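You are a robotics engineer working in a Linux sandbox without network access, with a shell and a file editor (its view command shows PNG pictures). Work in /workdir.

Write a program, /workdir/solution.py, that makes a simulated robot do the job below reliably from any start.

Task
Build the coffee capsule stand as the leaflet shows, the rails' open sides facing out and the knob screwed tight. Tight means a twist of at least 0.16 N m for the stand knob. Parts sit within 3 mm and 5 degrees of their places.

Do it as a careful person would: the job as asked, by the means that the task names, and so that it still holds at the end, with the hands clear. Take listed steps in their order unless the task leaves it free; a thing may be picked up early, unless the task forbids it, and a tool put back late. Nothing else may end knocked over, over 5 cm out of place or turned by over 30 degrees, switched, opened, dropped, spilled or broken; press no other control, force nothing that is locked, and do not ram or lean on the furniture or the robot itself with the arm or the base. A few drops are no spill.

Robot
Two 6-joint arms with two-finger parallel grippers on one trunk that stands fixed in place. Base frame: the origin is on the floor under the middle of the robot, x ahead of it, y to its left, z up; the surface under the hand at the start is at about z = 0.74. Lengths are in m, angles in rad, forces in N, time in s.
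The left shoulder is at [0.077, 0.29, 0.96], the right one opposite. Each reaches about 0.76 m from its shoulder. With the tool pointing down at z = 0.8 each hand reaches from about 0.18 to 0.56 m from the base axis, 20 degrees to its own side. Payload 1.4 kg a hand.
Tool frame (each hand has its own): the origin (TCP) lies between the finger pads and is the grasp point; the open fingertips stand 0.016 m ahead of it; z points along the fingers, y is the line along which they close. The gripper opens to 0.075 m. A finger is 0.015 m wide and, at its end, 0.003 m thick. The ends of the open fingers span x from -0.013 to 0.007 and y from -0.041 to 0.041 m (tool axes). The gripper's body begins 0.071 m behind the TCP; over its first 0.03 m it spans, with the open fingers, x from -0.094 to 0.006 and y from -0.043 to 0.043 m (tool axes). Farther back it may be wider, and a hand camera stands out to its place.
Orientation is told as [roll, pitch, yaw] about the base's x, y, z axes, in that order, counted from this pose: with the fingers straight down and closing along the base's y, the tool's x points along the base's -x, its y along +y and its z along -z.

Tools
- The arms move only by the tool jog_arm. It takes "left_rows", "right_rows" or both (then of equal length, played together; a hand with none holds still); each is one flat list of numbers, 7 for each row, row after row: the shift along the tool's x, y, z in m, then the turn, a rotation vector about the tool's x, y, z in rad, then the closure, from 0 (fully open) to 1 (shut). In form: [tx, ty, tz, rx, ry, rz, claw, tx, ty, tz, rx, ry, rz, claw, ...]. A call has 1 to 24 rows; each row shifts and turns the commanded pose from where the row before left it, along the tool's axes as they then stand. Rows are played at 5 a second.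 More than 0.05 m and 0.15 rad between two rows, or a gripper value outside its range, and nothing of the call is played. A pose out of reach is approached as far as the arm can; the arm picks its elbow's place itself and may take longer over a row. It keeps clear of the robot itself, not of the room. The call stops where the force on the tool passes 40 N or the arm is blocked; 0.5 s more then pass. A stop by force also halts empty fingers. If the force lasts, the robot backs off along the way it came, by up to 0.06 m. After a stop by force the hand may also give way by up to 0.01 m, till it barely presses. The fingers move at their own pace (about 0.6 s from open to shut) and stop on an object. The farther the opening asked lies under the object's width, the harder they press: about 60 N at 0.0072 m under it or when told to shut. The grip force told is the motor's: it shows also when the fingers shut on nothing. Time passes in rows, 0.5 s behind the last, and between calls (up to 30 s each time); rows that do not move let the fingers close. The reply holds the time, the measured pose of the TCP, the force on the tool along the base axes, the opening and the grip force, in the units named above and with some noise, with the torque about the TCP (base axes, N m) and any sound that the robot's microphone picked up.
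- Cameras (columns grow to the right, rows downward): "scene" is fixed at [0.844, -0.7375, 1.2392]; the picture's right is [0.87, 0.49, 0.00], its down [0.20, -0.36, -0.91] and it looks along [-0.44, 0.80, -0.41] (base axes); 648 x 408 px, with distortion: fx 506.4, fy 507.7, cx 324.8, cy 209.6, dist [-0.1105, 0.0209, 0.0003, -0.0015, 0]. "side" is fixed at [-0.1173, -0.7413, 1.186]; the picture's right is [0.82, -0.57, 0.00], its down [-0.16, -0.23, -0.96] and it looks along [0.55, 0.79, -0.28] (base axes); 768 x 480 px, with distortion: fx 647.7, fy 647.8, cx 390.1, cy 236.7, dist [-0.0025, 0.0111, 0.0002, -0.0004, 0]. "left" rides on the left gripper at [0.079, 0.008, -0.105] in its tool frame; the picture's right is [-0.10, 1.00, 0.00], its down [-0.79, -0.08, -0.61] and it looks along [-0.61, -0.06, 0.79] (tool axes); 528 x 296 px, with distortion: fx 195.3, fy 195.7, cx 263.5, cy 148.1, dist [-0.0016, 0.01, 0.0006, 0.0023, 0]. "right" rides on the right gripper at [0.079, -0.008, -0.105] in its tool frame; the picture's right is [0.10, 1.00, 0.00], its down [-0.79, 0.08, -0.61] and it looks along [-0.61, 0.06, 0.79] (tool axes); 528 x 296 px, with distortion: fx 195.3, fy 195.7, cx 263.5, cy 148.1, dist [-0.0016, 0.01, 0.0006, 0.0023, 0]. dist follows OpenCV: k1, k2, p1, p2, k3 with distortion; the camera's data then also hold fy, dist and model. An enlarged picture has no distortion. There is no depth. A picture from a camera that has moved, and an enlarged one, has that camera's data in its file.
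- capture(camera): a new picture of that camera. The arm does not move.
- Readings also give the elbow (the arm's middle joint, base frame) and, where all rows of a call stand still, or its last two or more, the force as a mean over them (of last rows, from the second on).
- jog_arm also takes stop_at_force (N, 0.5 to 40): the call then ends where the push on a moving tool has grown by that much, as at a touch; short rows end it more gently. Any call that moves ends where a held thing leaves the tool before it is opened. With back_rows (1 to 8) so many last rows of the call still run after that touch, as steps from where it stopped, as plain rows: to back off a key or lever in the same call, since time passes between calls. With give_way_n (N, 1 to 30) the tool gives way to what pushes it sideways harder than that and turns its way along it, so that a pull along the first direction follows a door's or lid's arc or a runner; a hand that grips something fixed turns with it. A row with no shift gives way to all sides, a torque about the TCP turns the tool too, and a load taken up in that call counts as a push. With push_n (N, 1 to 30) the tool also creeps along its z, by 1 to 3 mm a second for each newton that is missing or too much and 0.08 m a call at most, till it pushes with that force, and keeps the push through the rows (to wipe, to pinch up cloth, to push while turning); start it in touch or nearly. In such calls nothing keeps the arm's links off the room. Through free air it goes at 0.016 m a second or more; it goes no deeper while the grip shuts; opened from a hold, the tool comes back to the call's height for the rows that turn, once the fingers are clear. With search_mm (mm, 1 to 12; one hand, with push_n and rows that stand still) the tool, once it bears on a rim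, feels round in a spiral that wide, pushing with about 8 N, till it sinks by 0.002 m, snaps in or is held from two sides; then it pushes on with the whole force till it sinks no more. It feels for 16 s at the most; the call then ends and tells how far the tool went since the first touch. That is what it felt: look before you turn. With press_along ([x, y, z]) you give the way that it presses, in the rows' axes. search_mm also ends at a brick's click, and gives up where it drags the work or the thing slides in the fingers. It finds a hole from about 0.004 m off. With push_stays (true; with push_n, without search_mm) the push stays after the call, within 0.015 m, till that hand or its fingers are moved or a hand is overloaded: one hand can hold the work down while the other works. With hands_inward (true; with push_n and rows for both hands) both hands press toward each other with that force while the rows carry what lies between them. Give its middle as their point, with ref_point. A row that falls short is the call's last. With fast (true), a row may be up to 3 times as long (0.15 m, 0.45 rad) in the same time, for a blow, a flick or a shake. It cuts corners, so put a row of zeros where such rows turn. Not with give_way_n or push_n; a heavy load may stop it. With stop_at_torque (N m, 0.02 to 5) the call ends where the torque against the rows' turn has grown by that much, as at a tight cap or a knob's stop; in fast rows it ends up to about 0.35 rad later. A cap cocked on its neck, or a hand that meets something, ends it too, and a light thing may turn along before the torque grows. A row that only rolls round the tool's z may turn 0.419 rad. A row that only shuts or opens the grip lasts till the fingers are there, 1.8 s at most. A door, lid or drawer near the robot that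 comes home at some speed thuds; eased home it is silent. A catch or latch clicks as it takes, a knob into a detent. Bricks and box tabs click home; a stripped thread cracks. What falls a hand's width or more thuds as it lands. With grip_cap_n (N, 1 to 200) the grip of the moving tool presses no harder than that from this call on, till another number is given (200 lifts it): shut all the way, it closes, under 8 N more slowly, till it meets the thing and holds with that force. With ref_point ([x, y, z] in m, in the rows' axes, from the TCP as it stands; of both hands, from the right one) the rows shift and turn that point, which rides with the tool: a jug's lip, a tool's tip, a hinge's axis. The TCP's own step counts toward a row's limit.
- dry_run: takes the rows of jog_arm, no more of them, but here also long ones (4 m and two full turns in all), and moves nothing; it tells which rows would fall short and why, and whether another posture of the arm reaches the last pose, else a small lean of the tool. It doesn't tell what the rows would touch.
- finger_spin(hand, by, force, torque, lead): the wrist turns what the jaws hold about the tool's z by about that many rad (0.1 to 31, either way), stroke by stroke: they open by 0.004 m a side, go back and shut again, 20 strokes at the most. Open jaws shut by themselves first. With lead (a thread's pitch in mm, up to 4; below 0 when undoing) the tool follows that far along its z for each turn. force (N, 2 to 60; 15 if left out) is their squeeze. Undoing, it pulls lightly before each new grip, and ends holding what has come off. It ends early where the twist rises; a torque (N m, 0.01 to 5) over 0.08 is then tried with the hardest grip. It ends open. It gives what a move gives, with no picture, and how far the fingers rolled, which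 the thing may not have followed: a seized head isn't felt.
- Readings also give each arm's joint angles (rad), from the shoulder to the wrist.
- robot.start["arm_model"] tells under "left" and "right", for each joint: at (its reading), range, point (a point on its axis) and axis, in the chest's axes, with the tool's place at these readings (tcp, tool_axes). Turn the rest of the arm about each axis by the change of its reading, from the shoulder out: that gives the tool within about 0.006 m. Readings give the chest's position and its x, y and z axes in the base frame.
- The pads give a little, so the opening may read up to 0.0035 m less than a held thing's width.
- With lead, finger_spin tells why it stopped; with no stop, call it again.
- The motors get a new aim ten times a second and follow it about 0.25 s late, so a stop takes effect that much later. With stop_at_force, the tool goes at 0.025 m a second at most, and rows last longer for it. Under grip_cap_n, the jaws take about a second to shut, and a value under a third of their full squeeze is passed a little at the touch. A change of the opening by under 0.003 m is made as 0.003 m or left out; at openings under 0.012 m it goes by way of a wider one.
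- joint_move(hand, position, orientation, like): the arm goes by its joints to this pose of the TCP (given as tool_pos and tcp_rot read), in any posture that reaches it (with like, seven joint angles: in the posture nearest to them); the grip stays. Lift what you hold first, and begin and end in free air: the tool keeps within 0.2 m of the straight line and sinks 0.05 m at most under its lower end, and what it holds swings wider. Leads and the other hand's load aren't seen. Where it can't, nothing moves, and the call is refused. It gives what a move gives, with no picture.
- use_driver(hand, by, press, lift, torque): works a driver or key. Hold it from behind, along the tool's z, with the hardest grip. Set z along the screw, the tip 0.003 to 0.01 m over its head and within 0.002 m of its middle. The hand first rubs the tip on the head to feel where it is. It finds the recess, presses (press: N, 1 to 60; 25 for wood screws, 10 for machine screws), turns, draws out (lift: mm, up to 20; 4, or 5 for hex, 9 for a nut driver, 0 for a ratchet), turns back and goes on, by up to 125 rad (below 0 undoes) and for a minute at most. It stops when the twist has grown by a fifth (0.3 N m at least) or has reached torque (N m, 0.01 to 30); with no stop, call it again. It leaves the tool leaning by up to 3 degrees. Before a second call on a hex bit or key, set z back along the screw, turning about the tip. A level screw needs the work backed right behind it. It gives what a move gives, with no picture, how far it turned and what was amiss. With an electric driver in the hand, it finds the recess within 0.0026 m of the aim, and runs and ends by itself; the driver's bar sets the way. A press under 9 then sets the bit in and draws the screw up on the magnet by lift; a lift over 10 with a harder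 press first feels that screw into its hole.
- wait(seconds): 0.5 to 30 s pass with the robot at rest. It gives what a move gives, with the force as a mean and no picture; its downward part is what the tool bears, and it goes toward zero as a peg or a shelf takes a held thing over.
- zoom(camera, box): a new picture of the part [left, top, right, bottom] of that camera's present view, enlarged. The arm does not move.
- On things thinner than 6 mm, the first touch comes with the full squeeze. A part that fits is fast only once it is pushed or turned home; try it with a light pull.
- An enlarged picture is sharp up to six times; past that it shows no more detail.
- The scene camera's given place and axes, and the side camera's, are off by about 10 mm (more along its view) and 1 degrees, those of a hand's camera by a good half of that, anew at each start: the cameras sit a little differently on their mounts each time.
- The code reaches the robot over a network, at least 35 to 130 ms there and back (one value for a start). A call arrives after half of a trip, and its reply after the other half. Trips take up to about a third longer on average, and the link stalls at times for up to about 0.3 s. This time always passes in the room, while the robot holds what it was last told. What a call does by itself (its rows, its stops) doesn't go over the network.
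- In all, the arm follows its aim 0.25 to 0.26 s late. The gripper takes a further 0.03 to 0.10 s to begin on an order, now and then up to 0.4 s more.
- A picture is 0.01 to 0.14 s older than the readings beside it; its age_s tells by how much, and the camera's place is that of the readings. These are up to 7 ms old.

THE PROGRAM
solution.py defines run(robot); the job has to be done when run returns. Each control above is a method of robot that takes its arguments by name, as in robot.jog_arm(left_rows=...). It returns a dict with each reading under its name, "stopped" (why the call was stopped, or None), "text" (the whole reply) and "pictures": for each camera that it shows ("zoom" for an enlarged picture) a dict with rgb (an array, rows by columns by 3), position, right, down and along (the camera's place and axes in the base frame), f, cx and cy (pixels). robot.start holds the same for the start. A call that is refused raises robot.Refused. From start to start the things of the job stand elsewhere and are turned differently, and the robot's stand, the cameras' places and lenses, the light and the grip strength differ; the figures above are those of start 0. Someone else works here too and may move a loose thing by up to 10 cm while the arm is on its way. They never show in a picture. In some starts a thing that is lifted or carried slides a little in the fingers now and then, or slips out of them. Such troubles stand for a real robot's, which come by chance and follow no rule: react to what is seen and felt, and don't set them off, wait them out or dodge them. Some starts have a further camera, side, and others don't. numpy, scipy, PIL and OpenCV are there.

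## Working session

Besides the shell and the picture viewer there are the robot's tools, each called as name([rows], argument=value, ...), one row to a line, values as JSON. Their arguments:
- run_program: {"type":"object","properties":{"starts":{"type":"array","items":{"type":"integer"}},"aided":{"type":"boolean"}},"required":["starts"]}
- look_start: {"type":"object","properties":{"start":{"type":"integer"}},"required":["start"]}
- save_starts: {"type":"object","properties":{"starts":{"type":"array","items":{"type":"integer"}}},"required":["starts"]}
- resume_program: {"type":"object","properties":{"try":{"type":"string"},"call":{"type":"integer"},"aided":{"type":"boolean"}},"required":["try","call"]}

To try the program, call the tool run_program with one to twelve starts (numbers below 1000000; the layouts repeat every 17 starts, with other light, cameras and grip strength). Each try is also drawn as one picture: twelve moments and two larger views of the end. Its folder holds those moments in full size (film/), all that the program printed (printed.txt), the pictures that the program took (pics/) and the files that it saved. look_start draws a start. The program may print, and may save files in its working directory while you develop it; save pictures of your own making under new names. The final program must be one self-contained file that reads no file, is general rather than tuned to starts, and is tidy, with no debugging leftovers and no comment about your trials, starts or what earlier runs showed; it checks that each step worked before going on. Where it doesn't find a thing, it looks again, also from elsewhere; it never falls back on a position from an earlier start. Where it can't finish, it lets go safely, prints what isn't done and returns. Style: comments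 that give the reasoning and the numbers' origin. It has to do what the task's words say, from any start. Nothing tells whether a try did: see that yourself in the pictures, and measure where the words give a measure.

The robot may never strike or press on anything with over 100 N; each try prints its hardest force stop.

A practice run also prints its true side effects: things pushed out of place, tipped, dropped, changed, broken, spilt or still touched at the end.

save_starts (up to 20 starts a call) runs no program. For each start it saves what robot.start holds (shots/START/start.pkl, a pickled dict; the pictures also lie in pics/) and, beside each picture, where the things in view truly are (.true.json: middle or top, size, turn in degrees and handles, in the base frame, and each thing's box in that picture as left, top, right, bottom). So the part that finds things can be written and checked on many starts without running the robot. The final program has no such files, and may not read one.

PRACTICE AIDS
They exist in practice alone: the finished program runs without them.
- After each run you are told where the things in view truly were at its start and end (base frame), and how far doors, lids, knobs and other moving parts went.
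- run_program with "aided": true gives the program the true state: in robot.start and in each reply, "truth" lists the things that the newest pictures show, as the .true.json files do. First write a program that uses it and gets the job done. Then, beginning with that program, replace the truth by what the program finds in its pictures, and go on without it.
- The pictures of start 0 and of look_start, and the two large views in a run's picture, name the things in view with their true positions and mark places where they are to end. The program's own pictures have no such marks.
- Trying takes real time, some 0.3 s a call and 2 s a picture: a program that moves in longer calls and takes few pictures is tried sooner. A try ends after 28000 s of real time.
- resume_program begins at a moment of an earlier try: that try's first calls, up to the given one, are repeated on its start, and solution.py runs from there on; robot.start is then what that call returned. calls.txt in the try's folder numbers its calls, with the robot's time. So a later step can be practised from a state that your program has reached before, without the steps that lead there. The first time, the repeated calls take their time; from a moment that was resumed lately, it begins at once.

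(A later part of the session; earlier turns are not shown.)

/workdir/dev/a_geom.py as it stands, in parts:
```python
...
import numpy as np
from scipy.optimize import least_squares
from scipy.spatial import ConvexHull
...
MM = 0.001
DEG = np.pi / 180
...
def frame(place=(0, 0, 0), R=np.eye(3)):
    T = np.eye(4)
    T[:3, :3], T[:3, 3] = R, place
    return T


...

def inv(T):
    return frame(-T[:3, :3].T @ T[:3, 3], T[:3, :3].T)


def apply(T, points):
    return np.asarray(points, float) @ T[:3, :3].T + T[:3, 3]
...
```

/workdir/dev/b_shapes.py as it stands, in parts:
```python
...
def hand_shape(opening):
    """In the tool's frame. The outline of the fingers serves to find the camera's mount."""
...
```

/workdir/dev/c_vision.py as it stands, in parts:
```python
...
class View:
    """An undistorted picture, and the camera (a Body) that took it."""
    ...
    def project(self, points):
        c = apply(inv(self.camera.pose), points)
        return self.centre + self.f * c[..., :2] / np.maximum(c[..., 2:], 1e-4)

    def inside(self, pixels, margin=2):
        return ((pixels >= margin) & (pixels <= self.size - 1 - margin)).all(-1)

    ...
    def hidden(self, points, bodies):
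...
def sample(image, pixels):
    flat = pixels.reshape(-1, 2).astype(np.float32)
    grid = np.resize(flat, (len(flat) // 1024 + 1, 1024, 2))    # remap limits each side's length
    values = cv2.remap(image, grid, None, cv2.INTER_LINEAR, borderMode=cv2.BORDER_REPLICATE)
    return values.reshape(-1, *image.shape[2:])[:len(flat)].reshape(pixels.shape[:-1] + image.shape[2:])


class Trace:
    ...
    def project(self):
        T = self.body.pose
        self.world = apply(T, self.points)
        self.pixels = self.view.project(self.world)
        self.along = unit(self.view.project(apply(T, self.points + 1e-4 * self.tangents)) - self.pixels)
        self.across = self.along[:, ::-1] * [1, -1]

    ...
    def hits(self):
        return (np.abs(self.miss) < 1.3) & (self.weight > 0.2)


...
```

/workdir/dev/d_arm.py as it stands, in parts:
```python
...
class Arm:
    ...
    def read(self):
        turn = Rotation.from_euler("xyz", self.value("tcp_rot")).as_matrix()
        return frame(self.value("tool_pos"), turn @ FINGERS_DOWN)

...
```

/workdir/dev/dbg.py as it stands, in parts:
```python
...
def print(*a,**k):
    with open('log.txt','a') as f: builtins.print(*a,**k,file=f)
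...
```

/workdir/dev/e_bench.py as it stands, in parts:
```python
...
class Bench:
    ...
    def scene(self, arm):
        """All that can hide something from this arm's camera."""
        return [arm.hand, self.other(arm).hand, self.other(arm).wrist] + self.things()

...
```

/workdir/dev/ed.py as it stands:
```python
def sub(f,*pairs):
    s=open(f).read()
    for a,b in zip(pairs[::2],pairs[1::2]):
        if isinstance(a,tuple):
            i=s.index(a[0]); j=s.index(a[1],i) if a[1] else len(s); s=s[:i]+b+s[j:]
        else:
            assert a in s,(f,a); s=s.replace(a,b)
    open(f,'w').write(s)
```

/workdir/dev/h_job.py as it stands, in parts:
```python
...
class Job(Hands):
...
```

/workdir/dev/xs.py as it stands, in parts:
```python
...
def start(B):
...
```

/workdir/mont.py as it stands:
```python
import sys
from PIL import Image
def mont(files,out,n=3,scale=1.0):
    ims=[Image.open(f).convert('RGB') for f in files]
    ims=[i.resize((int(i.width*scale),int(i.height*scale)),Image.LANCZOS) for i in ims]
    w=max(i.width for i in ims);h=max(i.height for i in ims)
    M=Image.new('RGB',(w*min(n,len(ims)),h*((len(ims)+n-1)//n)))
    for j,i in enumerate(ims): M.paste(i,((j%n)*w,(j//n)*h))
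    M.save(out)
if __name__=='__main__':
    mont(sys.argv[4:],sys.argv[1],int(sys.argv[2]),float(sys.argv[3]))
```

View /workdir/v/a.png

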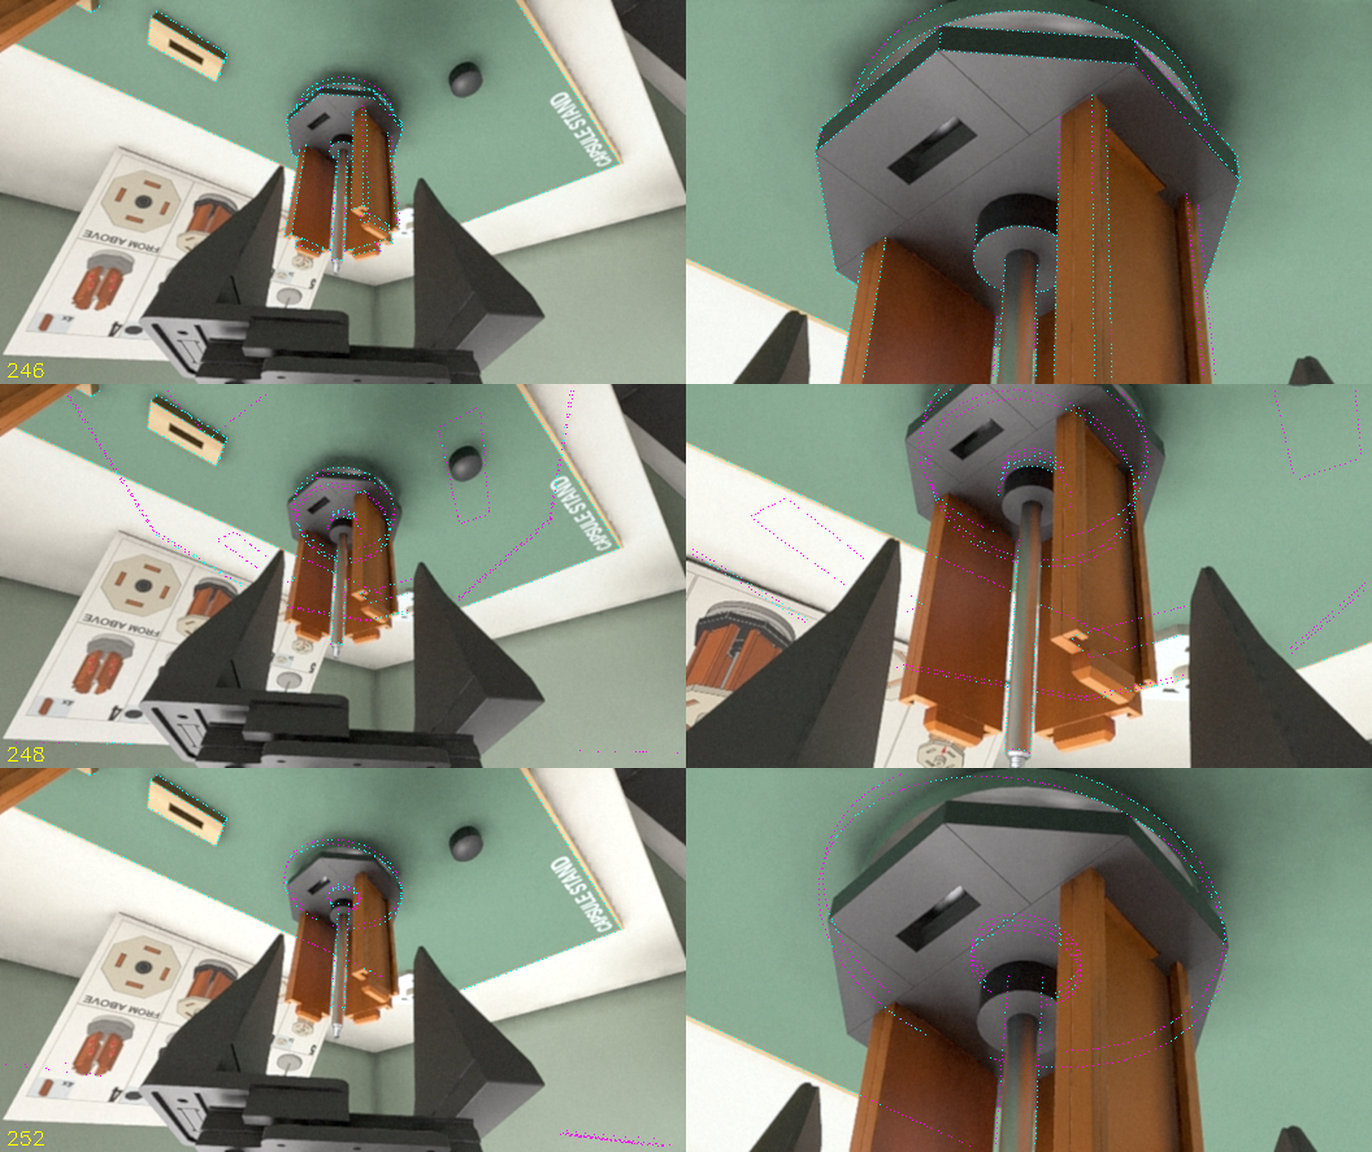

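```bash
cd /workdir; python3 - <<'E'
import pickle,numpy as np
f=open('runs/013_start14/states.pkl','rb')
while True:
    try: s=pickle.load(f)
    except EOFError: break
    if 120<s['n']<250 and s['n']%2==0: print(s['n'],['%.0e'%abs(T[:3,:3]@T[:3,:3].T-np.eye(3)).max() for T,_ in s['state'][1:5] if T is not None])
E
grep -E "^ *\[(5[0-9]|6[0-9]|7[0-9]|8[0-9]|9[0-4])\]" runs/013_start9/log.txt | grep -v NONE| cut -c1-160; ls runs/013_start9/d | tr '\n' ' '
```

```text
124 ['1e-11', '7e-13', '9e-11', '0e+00']
136 ['1e-11', '7e-13', '9e-11', '3e-15']
144 ['6e-11', '7e-13', '7e-10', '5e-14']
160 ['3e-10', '7e-13', '5e-09', '0e+00']
162 ['2e-09', '7e-13', '2e-08', '0e+00']
166 ['8e-09', '7e-13', '1e-07', '0e+00']
176 ['8e-09', '7e-13', '1e-07', '0e+00']
206 ['2e-07', '7e-13', '4e-06', '0e+00']
208 ['1e-06', '7e-13', '2e-05', '0e+00']
212 ['5e-06', '7e-13', '1e-04', '0e+00']
220 ['5e-06', '7e-13', '1e-04', '0e+00']
246 ['1e-04', '7e-13', '4e-03', '0e+00']
248 ['6e-04', '7e-13', '2e-02', '0e+00']
248 ['3e-03', '7e-13', '1e-01', '5e-01']
248 ['2e-02', '7e-13', '7e-01', '5e+01']
  [50] try bearing [660.7 184.4 749.6] tilt 42.5 yaw 0 0.68 93
  [50] try bearing [667.5 179.4 751. ] tilt 39.5 yaw 30 0.78 98
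  [50] try bearing [671.2 198.8 750.4] tilt 39.6 yaw -30 0.69 135
  [50] try bearing [671.3 198.4 750.1] tilt 40.1 yaw -30 0.71 137
  [50] try bearing [675.4 174.8 749.9] tilt 43.3 yaw 60 0.54 130
  [50] try bearing [676.2 185.3 746. ] tilt 28.7 yaw -0 0.70 126
  [51] try bearing [657.4 -51.5 751.5] tilt 44.8 yaw -0 0.71 87
  [51] try bearing [655.8 -28.9 751.7] tilt 44.8 yaw -0 0.68 84
  [51] try bearing [656.9 -31.5 751. ] tilt 39.5 yaw -30 0.33 136
  [51] try bearing [658.9 -52.1 750. ] tilt 44.8 yaw 30 0.66 107
  [51] try bearing [669.6 -51.9 750.1] tilt 30.3 yaw 60 0.25 181
  [51] try bearing [666.7 -41.7 746.3] tilt 23.4 yaw -0 0.31 163
  [52] try bearing [646.6 135.3 751.1] tilt 44.8 yaw -0 0.74 69
  [52] try bearing [646.6 133.1 751.2] tilt 44.8 yaw 30 0.72 80
  [52] try bearing [658.6 126.8 745.8] tilt 18.6 yaw 45 0.28 160
  [52] try bearing [654.  126.2 750. ] tilt 38.1 yaw 60 0.27 144
  [52] try bearing [664.  127.7 745.5] tilt 16.9 yaw 90 0.33 172
  [52] try bearing [661.1 141.4 749.5] tilt 40.9 yaw 90 0.27 162
  [53] try bearing [650.2  70.  751.5] tilt 44.8 yaw -0 0.71 72
  [53] try bearing [651.3  66.  750.7] tilt 44.7 yaw 30 0.65 84
  [53] try bearing [652.2  75.3 749.6] tilt 43.2 yaw -30 0.29 146
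  [53] try bearing [656.1  76.4 745.8] tilt 43.0 yaw -1 0.64 98
  [53] try bearing [664.7  55.4 750.6] tilt 55.8 yaw 62 0.69 100
  [53] try bearing [661.7  74.  746.4] tilt 17.1 yaw -45 0.31 170
  [55] look l 2.9/0.2 board:99
  [57] try bearing [651.5   4.4 752.2] tilt 36.9 yaw 0 0.63 69
  [57] try bearing [654.8  23.4 750.3] tilt 33.7 yaw 29 0.74 67
  [57] try bearing [661.3   8.2 746.5] tilt 33.6 yaw -0 0.66 61
  [57] try bearing [664.    2.4 746.3] tilt 23.5 yaw 45 0.33 128
  [57] try bearing [671.7   2.8 746.1] tilt 21.8 yaw 90 0.41 145
  [57] try bearing [660.7  12.9 750.8] tilt 36.6 yaw 60 0.32 129
  [58] try bearing [651.   37.2 751.3] tilt 37.3 yaw 0 0.71 77
  [58] try bearing [659.1  41.1 746.7] tilt 33.5 yaw -0 0.62 61
  [58] try bearing [661.2  52.6 746.3] tilt 24.3 yaw -45 0.41 113
  [59] try bearing [260.2  63.1 744.9] tilt 10.5 yaw 45 0.56 304
  [59] try bearing [263.9  63.5 747.4] tilt 18.3 yaw 92 0.87 324
  [59] try bearing [262.9  63.8 742. ] tilt 2.8 yaw -0 0.69 314
  [59] try bearing [263.9  64.6 746.9] tilt 16.1 yaw -93 0.89 317
  [59] try bearing [263.2  64.4 748.5] tilt 14.4 yaw -47 0.84 315
  [59] try bearing [265.5  64.7 749.8] tilt 40.7 yaw 180 0.97 300
[59] search bearing [264.3 65. 753.7] tilt 40.7 yaw 180 (12s)
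[59] plan bearing right lean 70 from 157 to seat 27 
  [63] look r 0.0/0.0 
  [65] look r 0.0/0.0 
  [67] look r 0.0/0.0 
  [69] look r 0.0/0.0 
  [71] look r 1.4/0.3 board:100
  [73] look r 0.0/0.0 board:100
  [76] look r 0.7/0.0 board:97 beari:99(2.6/0.6)
  [79] look r 0.6/0.1 board:95 beari:92(1.2/0.1)
[82] grasp r lead [ 0.2 -0.5 -2.2] gap 30.4 off [-0. -0.8 1.3 -0.1 -0.1 0. ] 
   [83]  stopped in row 4 (right hand): the held thing left the tool; the commanded pose is now the measured one
[83] TROUBLE the right arm stopped: stopped in row 4 (right hand): the held thing left the tool; the commanded pose is now the measured one play<move<rise<lift<
  [88] look r 2.2/0.4 board:97 foot:93(0.2/0.0)
[88] inspect stand 
  [90] try bearing [260.5  62.6 772.7] tilt 43.1 yaw -180 0.15 371
  [91] try bearing [654.3 -68.4 750.8] tilt 37.5 yaw 0 0.71 132
  [91] try bearing [663.  -52.9 745.5] tilt 24.7 yaw 45 0.44 159
  [91] try bearing [659.3 -54.2 750. ] tilt 34.5 yaw 60 0.27 139
  [91] try bearing [664.4 -81.9 745.3] tilt 21.9 yaw -45 0.36 191
  [91] try bearing [656.7 -64.8 751.3] tilt 39.2 yaw -30 0.29 139
  [92] try bearing [647.9 210.5 745.3] tilt 32.2 yaw -0 0.77 77
  [92] try bearing [639.  193.5 750.3] tilt 36.7 yaw 0 0.75 81
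  [92] try bearing [638.2 200.7 750.6] tilt 36.6 yaw 0 0.73 76
  [92] try bearing [648.3 214.6 744.9] tilt 31.7 yaw -46 0.76 71
  [92] try bearing [638.9 205.3 749.9] tilt 36.4 yaw 29 0.71 83
  [92] try bearing [642.8 212.3 750. ] tilt 38.9 yaw 60 0.26 100
  [93] try bearing [ 656.6 -108.4  750.9] tilt 37.5 yaw 0 0.69 156
  [93] try bearing [664.8 -90.9 746.3] tilt 32.0 yaw -0 0.76 138
  [93] try bearing [ 667.5 -114.5  745.5] tilt 31.8 yaw 46 0.79 152
  [93] try bearing [657.5 -98.5 749.8] tilt 37.6 yaw 29 0.73 143
  [93] try bearing [649.3 -90.4 751.3] tilt 42.3 yaw 30 0.30 146
  [93] try bearing [ 677.5 -115.   744.4] tilt 17.0 yaw 90 0.30 220
  [94] try bearing [645.9  60.2 751.1] tilt 37.0 yaw 0 0.74 102
  [94] try bearing [645.3  76.6 750.8] tilt 37.0 yaw 0 0.71 97
  [94] try bearing [655.9  74.7 744.9] tilt 33.4 yaw -0 0.83 69
  [94] try bearing [646.5  78.6 749.9] tilt 37.0 yaw 29 0.70 100
  [94] try bearing [635.5  61.5 750.2] tilt 38.2 yaw 30 0.47 124
  [94] try bearing [662.9  57.2 749.4] tilt 41.0 yaw 60 0.65 68
[94] search bearing [650.5 71.6 748.8] tilt 33.4 yaw -0 (3s)
[94] TROUBLE the bearing can't be taken where it lies make_reachable<mount<advance<build
0007.png 0009.png 0014.png 0016.png 0018c100.png 0020.png 0022c102.png 0030.png 0032c103.png 0032c104.png 0032c71.png 0034c87.png 0037c73.png 0041.png 0043c71.png 0044c71.png 0044c75.png 0048.png 0050c70.png 0050c71.png 0050c78.png 0051c71.png 0052c72.png 0052c74.png 0053c71.png 0055.png 0057c74.png 0058c71.png 0059c84.png 0059c87.png 0059c89.png 0059c97.png 0071.png 0073.png 0076.png 0079.png 0088.png 0091c71.png 0092c71.png 0092c73.png 0092c75.png 0092c76.png 0092c77.png 0093c73.png 0093c76.png 0093c79.png 0094c71.png 0094c74.png 0094c83.png 0098.png 0100c82.png 0104.png 0106c84.png 0110.png 0112c87.png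 0116.png 0118c83.png 0122.png 0124c89.png 
```

```bash
cd /workdir; ls runs/013_start9/pics | sed -n 50,66p | tr '\n' ' '; sed -n 80,86p runs/013_start9/calls.txt | cut -c1-260; grep -c zoom <(head -90 runs/013_start9/calls.txt); python3 mont.py v/a.png 1 1.2 runs/013_start9/d/0079.png runs/013_start9/d/0094c83.png
```

```text
035_zoom.png 036_zoom.json 036_zoom.png 037_zoom.json 037_zoom.png 038_zoom.json 038_zoom.png 040_zoom.json 040_zoom.png 041_zoom.json 041_zoom.png 042_zoom.json 042_zoom.png 043_zoom.json 043_zoom.png 044_zoom.json 044_zoom.png 80 73.8 s jog_arm
81 74.5 s jog_arm
82 76.1 s jog_arm
83 78.5 s jog_arm
84 80.3 s jog_arm
85 84.6 s jog_arm
86 86.2 s jog_arm
60
```

View /workdir/v/a.png

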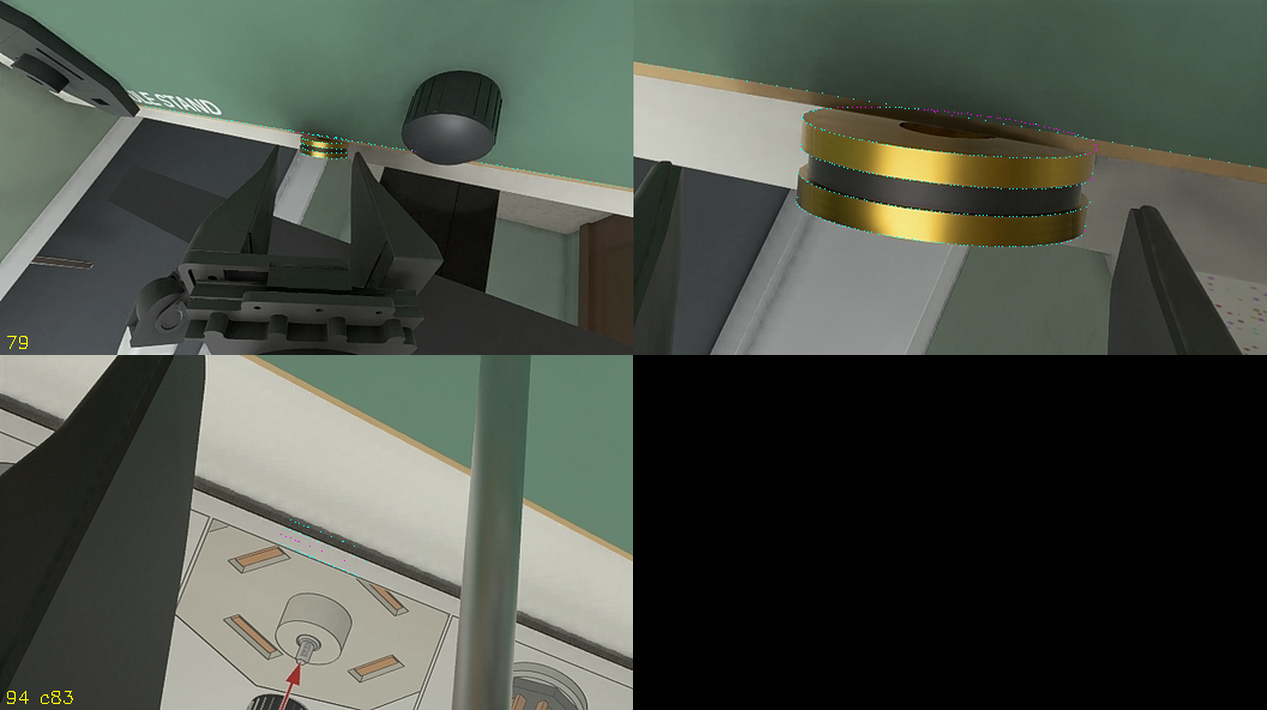

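```bash
cd /workdir; ./lg 012_start5 130 | sed -n 9,24p; for s in 10 16 19; do echo == $s; ./lg 013_start$s 120 | grep -v "sits\|inspect\|find_mount\|first_fix\|grasp\|turn_c" | sed -n '7,$p' | awk '/TROUBLE/{n++} n<4' ; done
```

```text
[44] search knob [356. 88.4 754. ] tilt 3.3 yaw -0 (3s)
[72] search bearing [273.3 115.7 750.1] tilt 40.7 yaw -180 (8s)
[72] plan bearing right lean 60 from 168 to seat 50 
[84] grasp r lead [ 0.6 -0.7 -3.1 -0.1 0.1 -0.2] F [-0.5 -0.1 0.3] Mz -0.07 gap 31.2 off [ 0.8 -0.3 0.8 -0.1 -0.1 0.1] 
[101] lower 11.3 r lead [ -0.3 -0. -11.9 -1.1 1.2 -0.3] F [-2.6 -2.5 4. ] Mz 0.06 gap 31.2 
[103] lower -1.1 r lead [-0.3 0.9 0.4 0. -0. 0.2] F [ 6.2 4.4 -0.9] Mz -0.08 gap 31.2 
[105] lower -0.6 r lead [ 0.9 0.1 -3.5 -0.3 0.5 -0.1] F [-3.2 -3.4 -1.1] Mz 0.04 gap 31.2 
 [107] heard: thud
[112] inspect bearing [465.9 4.9 768.3] tilt 0.5 yaw 64 | [ 0. 0. -0.2 0. -0.4 59.8] 
[112] plan black disc left lean 35 from 12 to seat -40 
[123] grasp l lead [ 1.1 -1. 1. -0.1 -0.4 0.3] F [-1.5 -0.8 0.6] Mz -0.03 gap 28.7 off [-0.3 1. -1.5 -0. -0. -0.2] 
[144] lower 12.4 l lead [ 3.2 -1.2 -4. 0. -0.4 0.1] F [-0.1 0.1 3. ] Mz -0.06 gap 28.7 
[146] lower 12.6 l lead [ 2.3 -0. -4.3 -0.1 -0.5 0.5] F [ 2.8 -0.8 4.7] Mz -0.08 gap 28.7 
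[148] lower -0.4 l lead [ 4.3 -1.1 8.3 -0.8 -1.7 0.4] F [10.2 -7.1 0.9] Mz -0.08 gap 28.7 
[156] lower -0.9 l lead [ 4.4 -1.2 2.2 -0.4 -1.1 0. ] F [-1.4 0.8 -0.5] Mz 0.04 gap 28.7 
[163] TROUBLE the black disc is not in its seat inspect<mount<advance<build
== 10
[65] search bearing [316.8 191.1 752.3] tilt 1.3 yaw -0 (2s)
[65] plan bearing left lean 30 from -60 to seat -31 
[96] lower -0.2 l lead [ 1.1 0.7 -1.6] gap 30.1 
[102] lower 0.9 l lead [-0.1 1. -1.9] gap 30.1 
[109] plan black disc left lean 35 from 85 to seat -46 
[136] lower 12.2 l lead [ 1.5 -1.3 -4. ] gap 28.4 
[139] lower -2.6 l lead [ 3.2 -2. 6.2] gap 28.4 
[147] lower 0.2 l lead [ 2.3 -1.3 1.7] gap 28.4 
[154] plan rail right lean 25 from 0 to slot 29 
[185] lower 1.7 r lead [ 2.6 1.5 -10.7] gap 51.7 
[196] plan rail right lean 40 from 0 to slot 92 
[227] lower 1.9 r lead [ 2.1 2.3 -9.5] gap 51.7 
[238] plan rail right lean 25 from 0 to slot 93 
[265] lower 10.3 r lead [ 3.1 -0.5 -7. ] gap 51.7 
[270] lower 0.7 r lead [ 4.2 1.1 -2. ] gap 51.7 
[356] search black disc [403.9 42.1 777.6] tilt 0.6 yaw 92 (31s)
[358] TROUBLE the black disc is not where it should be sight<find_stand<advance<build
Stopped, as the black disc is nowhere to be seen. Not done: rail, cream disc, knob
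cpu 114 wall 931
== 16
[37] search bearing [ 485.8 -166.6 752.1] tilt 0.4 yaw 0 
[37] plan bearing right lean 35 from -60 to seat 27 
 [50] the right forearm leant on something, up to 5 N
 [58] stopped in row 5 (right hand): the held thing left the tool; the commanded pose is now the measured one
[58] TROUBLE the right arm stopped: stopped in row 5 (right hand): the held thing left the tool; the commanded pose is n
[66] search bearing [ 489.6 -142.8 752.1] tilt 0.5 yaw 0 
[66] plan bearing right lean 40 from -15 to seat 42 
[95] lower 11.7 r lead [ -1. 2. -13.4] gap 30.0 
[98] lower -6.2 r lead [1.3 1.5 0.1] gap 30.0 
[105] lower -0.9 r lead [ 2.1 -0.4 -3.7] gap 30.0 
[112] plan black disc right lean 40 from 58 to seat 27 
[140] lower 0.2 r lead [2.7 1.8 0.5] gap 29.3 
[149] lower -2.4 r lead [3.3 1.7 1.5] gap 29.3 
[156] plan rail right lean 35 from 0 to slot 57 
[185] lower 11.1 r lead [-0.1 -3.5 -9.9] gap 51.7 
[190] lower 1.7 r lead [ 0.8 0.2 -8.6] gap 51.7 
[201] plan rail right lean 40 from 0 to slot 76 
[234] lower 2.0 r lead [ 1.9 1.7 -4.8] gap 52.1 
[245] plan rail right lean 40 from 0 to slot 76 
[270] lower 0.3 r lead [ 1.2 2.7 -5. ] gap 51.7 
Stopped, as the black disc is nowhere to be seen. Not done: rail, cream disc, knob
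cpu 80 wall 889
== 19
[43] search bearing [ 340.2 -199.3 752.2] tilt 0.6 yaw 0 (6s)
[43] plan bearing left lean 45 from -60 to seat -36 
[76] lower 0.0 l lead [ 1.7 0.8 -2.8] gap 30.8 
[83] lower 0.8 l lead [ 0.8 0.1 -3.5] gap 30.8 
[90] plan black disc right lean 45 from 50 to seat 39 
[142] lower 12.1 r lead [ 2.2 2.5 -3.6] gap 28.5 
[145] lower -7.8 r lead [4.1 2.8 7.7] gap 28.5 
[153] lower -0.5 r lead [5.5 2.4 4.4] gap 28.5 
[160] plan rail right lean 40 from 0 to slot 23 
[190] lower 1.7 r lead [ 1. 1.6 -9.4] gap 51.9 
[201] plan rail right lean 40 from 0 to slot 81 
[233] lower 2.2 r lead [ 3.6 3. -3.9] gap 51.9 
[244] plan rail right lean 40 from 0 to slot 81 
[280] lower 0.5 r lead [ 2.8 0.5 -2.5] gap 51.9 
[403] search black disc [509.7 -3.5 777.3] tilt 0.3 yaw 80 (44s)
[405] TROUBLE the black disc is not where it should be sight<find_stand<advance<build
[524] search black disc [509.7 -3.7 777.2] tilt 0.3 yaw 80 (44s)
[526] TROUBLE the black disc is not where it should be sight<find_stand<advance<build
[644] search black disc [509.7 -3.6 777.4] tilt 0.3 yaw 80 (43s)
[646] TROUBLE the black disc is not where it should be sight<find_stand<advance<build
ABORT
cpu 172 wall 1141
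```

```bash
cd /workdir; grep -E "^ *\[(3[7-9]|4[0-9]|5[0-9])\]" runs/013_start16/log.txt | grep -v " try"| cut -c1-160; sed -n 38,60p runs/013_start16/calls.txt | tr '\n' ';'; echo; sed -n 163,170p runs/013_start28/calls.txt | tr '\n' ';'; grep -h "held thing" runs/0{0,1}*/log.txt runs/0{0,1}*/printed.txt | grep -v TROUBLE | cut -c1-60; grep -n "GRIP" dev/old12/g_hands.py | head -3;  ls runs/013_start16/d | sed -n 10,24p | tr '\n' ' '
```

```text
[37] search bearing [ 485.8 -166.6 752.1] tilt 0.4 yaw 0 
[37] plan bearing right lean 35 from -60 to seat 27 
  [41] look r 3.1/0.6 board:100
  [45] look r 0.8/0.2 board:100 beari:97(1.2/0.4)
  [48] look r 0.9/0.1 board:100 beari:98(0.7/0.0)
   [50]  the right forearm leant on something, up to 5 N
[54] grasp r lead [-4.5 0.3 -4. ] gap 30.0 off [-0.3 -1. -0.7 -0. 0. -0.5] (3s)
  [57] look r 1.5/0.0 board:100 *beari:100(3.0/0.3)
   [58]  stopped in row 5 (right hand): the held thing left the tool; the commanded pose is now the measured one
[58] TROUBLE the right arm stopped: stopped in row 5 (right hand): the held thing left the tool; the commanded pose is now the measured one play<move<travel<car
38 33.4 s jog_arm;39 36.1 s jog_arm;40 42.4 s jog_arm;41 42.5 s zoom;42 43.4 s jog_arm;43 45.2 s jog_arm;44 45.2 s zoom;45 45.3 s zoom;46 47.2 s jog_arm;47 47.3 s zoom;48 47.4 s zoom;49 48.7 s jog_arm;50 49.5 s jog_arm;51 50.2 s jog_arm;52 51.0 s jog_arm;53 51.8 s jog_arm;54 53.2 s jog_arm;55 54.6 s jog_arm;56 54.7 s zoom;57 54.8 s zoom;58 58.0 s jog_arm;59 59.8 s jog_arm;60 62.5 s jog_arm;
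163 155.8 s jog_arm;164 156.6 s jog_arm;165 158.2 s jog_arm;166 159.6 s jog_arm;167 159.7 s zoom;168 159.7 s zoom;169 162.4 s jog_arm;170 164.2 s jog_arm;   [299]  stopped in row 4 (left hand): the held thing left 
   [380]  stopped in row 4 (left hand): the held thing left 
Trying again: the left arm stopped: stopped in row 4 (left h
   [241]  stopped in row 4 (left hand): the held thing left 
Trying again: the left arm stopped: stopped in row 4 (left h
   [58]  stopped in row 5 (right hand): the held thing left 
Trying again: the right arm stopped: stopped in row 5 (right
   [169]  stopped in row 5 (left hand): the held thing left 
Trying again: the left arm stopped: stopped in row 5 (left h
   [83]  stopped in row 4 (right hand): the held thing left 
Trying again: the right arm stopped: stopped in row 4 (right
<run_path>.Trouble: the left arm stopped: stopped in row 4 (
8:CARRY_GRIP = 30                     # N; many times the heaviest part's weight
129:        self.close_on(arm, part, CARRY_GRIP)
0027c73.png 0027c74.png 0027c75.png 0027c76.png 0027c79.png 0028c71.png 0033.png 0035c70.png 0035c73.png 0035c83.png 0037c102.png 0037c96.png 0037c97.png 0041.png 0045.png 
```

```bash
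cd /workdir/dev; python3 - <<'E'
from ed import sub
sub('a_geom.py','''def inv(T):
    return frame(-T[:3, :3].T @ T[:3, 3], T[:3, :3].T)


''','','from scipy.optimize','from numpy.linalg import inv\nfrom scipy.optimize')
E
cat t11.py | head -30; cat ../runs/013_start16/pics/036_zoom.json | cut -c1-400
```

```text
import pickle,glob,json,time
exec(''.join(open(f).read() for f in sorted(glob.glob('[a-h]_*.py'))))
np.set_printoptions(precision=1,suppress=True,linewidth=200)
class R: start=pickle.load(open('../shots/1/start.pkl','rb'))
j=Job(R); SC=np.r_[[MM]*3,[DEG]*3]; A=j.right
import re
m=np.array([float(x) for x in re.findall(r'\[(.*?)\]',[l for l in open('../runs/012_start1/log.txt') if 'find_mount' in l][-1])[1].split()])
A.camera.local=nudged(A.told_mount,m*SC)
def V(n):
    Z=[int(l.split()[0]) for l in open('../runs/012_start1/calls.txt') if 'zoom' in l]; f=sorted(glob.glob('../runs/012_start1/pics/*_zoom.png'))[Z.index(n)]; p=json.load(open(f[:-3]+'json')); p['rgb']=cv2.imread(f)[...,::-1]; return View(p,A.camera)
HELD=np.array([2.5,.5,2.5,.6,6,.6])*SC
rng=np.random.default_rng(1)
for P,lean,calls in ((j.ring,40,(65,86,91,107)),(j.black,35,(155,172)),(j.rails[0],30,(214,217)),(j.knob,40,(429,436))):
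  for n in calls:
    views=[V(n-1),V(n)]; out=[]
    L0=inv(hold_on(P,0,lean*DEG))
    for k in range(12):
        P.parent=A.hand; d=rng.standard_normal(6)*HELD*1.5*(k>0); g=frame(apply(L0,P.grip)); P.local=g@frame(d[:3],rot(d[3:]))@inv(g)@L0; L=P.local
        t=time.time(); seek(views,P,[A.hand,P],HELD); t=time.time()-t; S=P.local
        tr=fit(views,[P],[A.hand,P],{P:(L,HELD+.001)},(4,3,2,2))
        if k==0: print(n,offset(L0,P.local)/SC,'icp',offset(S,P.local)/SC,'%.2fs'%t); L0=P.local
        out.append('%.0f/%.1f'%(100*share_met(tr),norm(offset(L0,P.local)[:3])/MM))
    print('   ',*out)cat: ../runs/013_start16/pics/036_zoom.json: No such file or directory
```

```bash
cd /workdir/dev; cat > rep.py <<'E'
"""replay of recorded states"""
import pickle,glob,json,time,sys,os
exec(''.join(open(f).read() for f in sorted(glob.glob('/workdir/dev/[a-h]_*.py'))))
np.set_printoptions(precision=1,suppress=True,linewidth=200)
SC=np.r_[[MM]*3,[DEG]*3]
class R: start=pickle.load(open('/workdir/shots/1/start.pkl','rb'))
class Run:
    def __init__(s,name):
        s.d='/workdir/runs/'+name; s.S=[]; f=open(s.d+'/states.pkl','rb')
        while True:
            try: s.S.append(pickle.load(f))
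            except EOFError: break
        s.P=dict(zip([int(l.split()[0]) for l in open(s.d+'/calls.txt') if 'zoom' in l],sorted(glob.glob(s.d+'/pics/*_zoom.png'),key=lambda p:int(os.path.basename(p).split('_')[0]))))
        s.j=Job(R)
    def view(s,n,arm):
        f=s.P[n]; p=json.load(open(f[:-3]+'json')); p['rgb']=np.ascontiguousarray(cv2.imread(f)[...,::-1]); return View(p,arm.camera)
    def load(s,st):
        if not isinstance(st,dict): st=next(x for x in s.S if x['n']==st)
        j=s.j; B=[j.board,*j.parts,j.left.hand,j.right.hand,j.left.camera,j.right.camera]
        for b,(T,p) in zip(B,st['state']): b.local,b.parent=T,(None if p is None else B[p])
        for a,l,o in zip(j.arms,st['load'],st['opening']): a.load=B[l] if l else None; a.hand.shape=hand_shape(round(o))
        arm=getattr(j,st['arm']); s.B=B
        return arm,[s.view(n,arm) for n in range(st['n']-st['views']+1,st['n']+1)],{B[k]:d for k,d in st['parts'].items()}
def draw(view,traces):
    im=(255*(view.rgb/255.)**.8).astype(np.uint8)
    for t in traces:
        if t.view is view:
            for p,h in zip(t.pixels,t.hits()):
                x,y=np.round(p).astype(int)
                if 0<=x<im.shape[1] and 0<=y<im.shape[0]: im[y,x]=(0,255,255) if h else (255,0,255)
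    return im
E
cat > t14.py <<'E'
from rep import *
import re,collections
for name in sys.argv[1:]:
    r=Run(name); j=r.j; mats=[np.array(re.findall(r'mat \[(.*?)\]',l)[0].split(),float) for l in open(r.d+'/log.txt') if 'first_fix True' in l]
    D=collections.defaultdict(list)
    for st in r.S:
        if st['n']>245: break
        arm,V,_=r.load(st); v=V[0]; mat=np.log(mats[arm is j.right]+8)
        for p in j.parts:
            if p.known:
                X=p.outline; X=X.mean(0)+.85*(X-X.mean(0)); px=v.project(X); ok=v.inside(px)&~v.hidden(X,[b for b in j.scene(arm) if b is not p])
                if ok.mean()>.6:
                    c=np.log(sample(v.rgb,px[ok])+8.)-mat
                    D[p.name].append((np.median(c[:,0]-c[:,2]),np.median(c[:,1]),np.median(c[:,0]-c[:,1])))
    print(name,mats)
    for k in sorted(D): a=np.array(D[k]); print('   %-10s'%k,len(a),' '.join('%5.2f..%5.2f'%(a[:,i].min(),a[:,i].max()) for i in range(3)))
E
python3 t14.py 013_start{9,10,14,16,19,28}
```

```text
013_start9 [array([ 84., 121., 101.]), array([ 82., 114.,  94.])]
   bearing    4  0.64.. 0.87 -0.82..-0.10  0.44.. 0.47
   black disc 12  0.06.. 0.08 -0.85..-0.75  0.21.. 0.25
   cream disc 2  0.22.. 0.22  0.59.. 0.60  0.31.. 0.31
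   foot       10  0.12.. 0.15 -0.08.. 0.18  0.27.. 0.29
   knob       10  0.05.. 0.10 -0.99..-0.83  0.21.. 0.25
   rail       37  1.01.. 1.79 -1.17..-0.73  0.73.. 1.01
013_start10 [array([ 99., 131., 105.]), array([ 93., 127., 105.])]
   bearing    6  1.06.. 1.27 -0.71.. 0.07  0.47.. 0.52
   black disc 19  0.05.. 0.12 -1.17..-0.42  0.20.. 0.29
   cream disc 3  0.17.. 0.19  0.56.. 0.59  0.28.. 0.28
   foot       10  0.10.. 0.14 -0.24.. 0.31  0.26.. 0.28
   knob       13  0.02.. 0.08 -1.60..-0.78 -0.00.. 0.25
   rail       85  1.06.. 1.75 -1.29..-0.57  0.74.. 0.98
013_start14 [array([115., 146., 118.]), array([124., 162., 136.])]
   bearing    6  0.81.. 0.97 -0.89.. 0.13  0.25.. 0.46
   black disc 22  0.07.. 0.12 -1.17..-0.44  0.20.. 0.27
   cream disc 13  0.07.. 0.13  0.06.. 0.43  0.23.. 0.25
   foot       2  0.11.. 0.11 -0.14.. 0.02  0.23.. 0.25
   knob       14  0.05.. 0.08 -1.03..-0.62  0.13.. 0.24
   rail       47  1.11.. 1.69 -1.37..-0.63  0.72.. 0.98
013_start16 [array([ 77., 104.,  82.]), array([69., 91., 74.])]
   bearing    11  0.89.. 1.62 -0.98.. 0.50  0.45.. 0.77
   black disc 17  0.06.. 0.16 -0.93..-0.30  0.21.. 0.30
   cream disc 12  0.19.. 0.21  0.63.. 0.79  0.29.. 0.30
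   foot       8  0.13.. 0.15  0.16.. 0.34  0.25.. 0.29
   rail       55  1.11.. 1.79 -1.04..-0.33  0.73.. 0.98
013_start19 [array([104., 134., 106.]), array([ 89. , 112.5,  88. ])]
   bearing    11  0.58.. 1.16 -0.88.. 0.16  0.39.. 0.52
   black disc 19  0.10.. 0.14 -0.96..-0.31  0.22.. 0.31
   cream disc 19  0.18.. 0.19  0.32.. 0.70  0.27.. 0.29
   foot       8  0.13.. 0.16 -0.11.. 0.21  0.25.. 0.29
   knob       9  0.06.. 0.11 -0.93..-0.53  0.22.. 0.27
   rail       66  0.90.. 1.84 -1.18..-0.41  0.72.. 1.00
013_start28 [array([111.5, 127. ,  94. ]), array([ 91., 125., 103.])]
   bearing    8  1.03.. 1.35 -0.97.. 0.15  0.49.. 0.64
   black disc 27  0.11.. 0.13 -1.32..-0.45  0.24.. 0.28
   cream disc 26  0.04.. 0.17  0.42.. 0.63  0.15.. 0.28
   foot       6  0.12.. 0.17 -0.05.. 0.12  0.27.. 0.29
   knob       2  0.10.. 0.11 -0.89..-0.87  0.18.. 0.25
   rail       116  1.19.. 1.85 -1.38..-0.55  0.78.. 1.01
```

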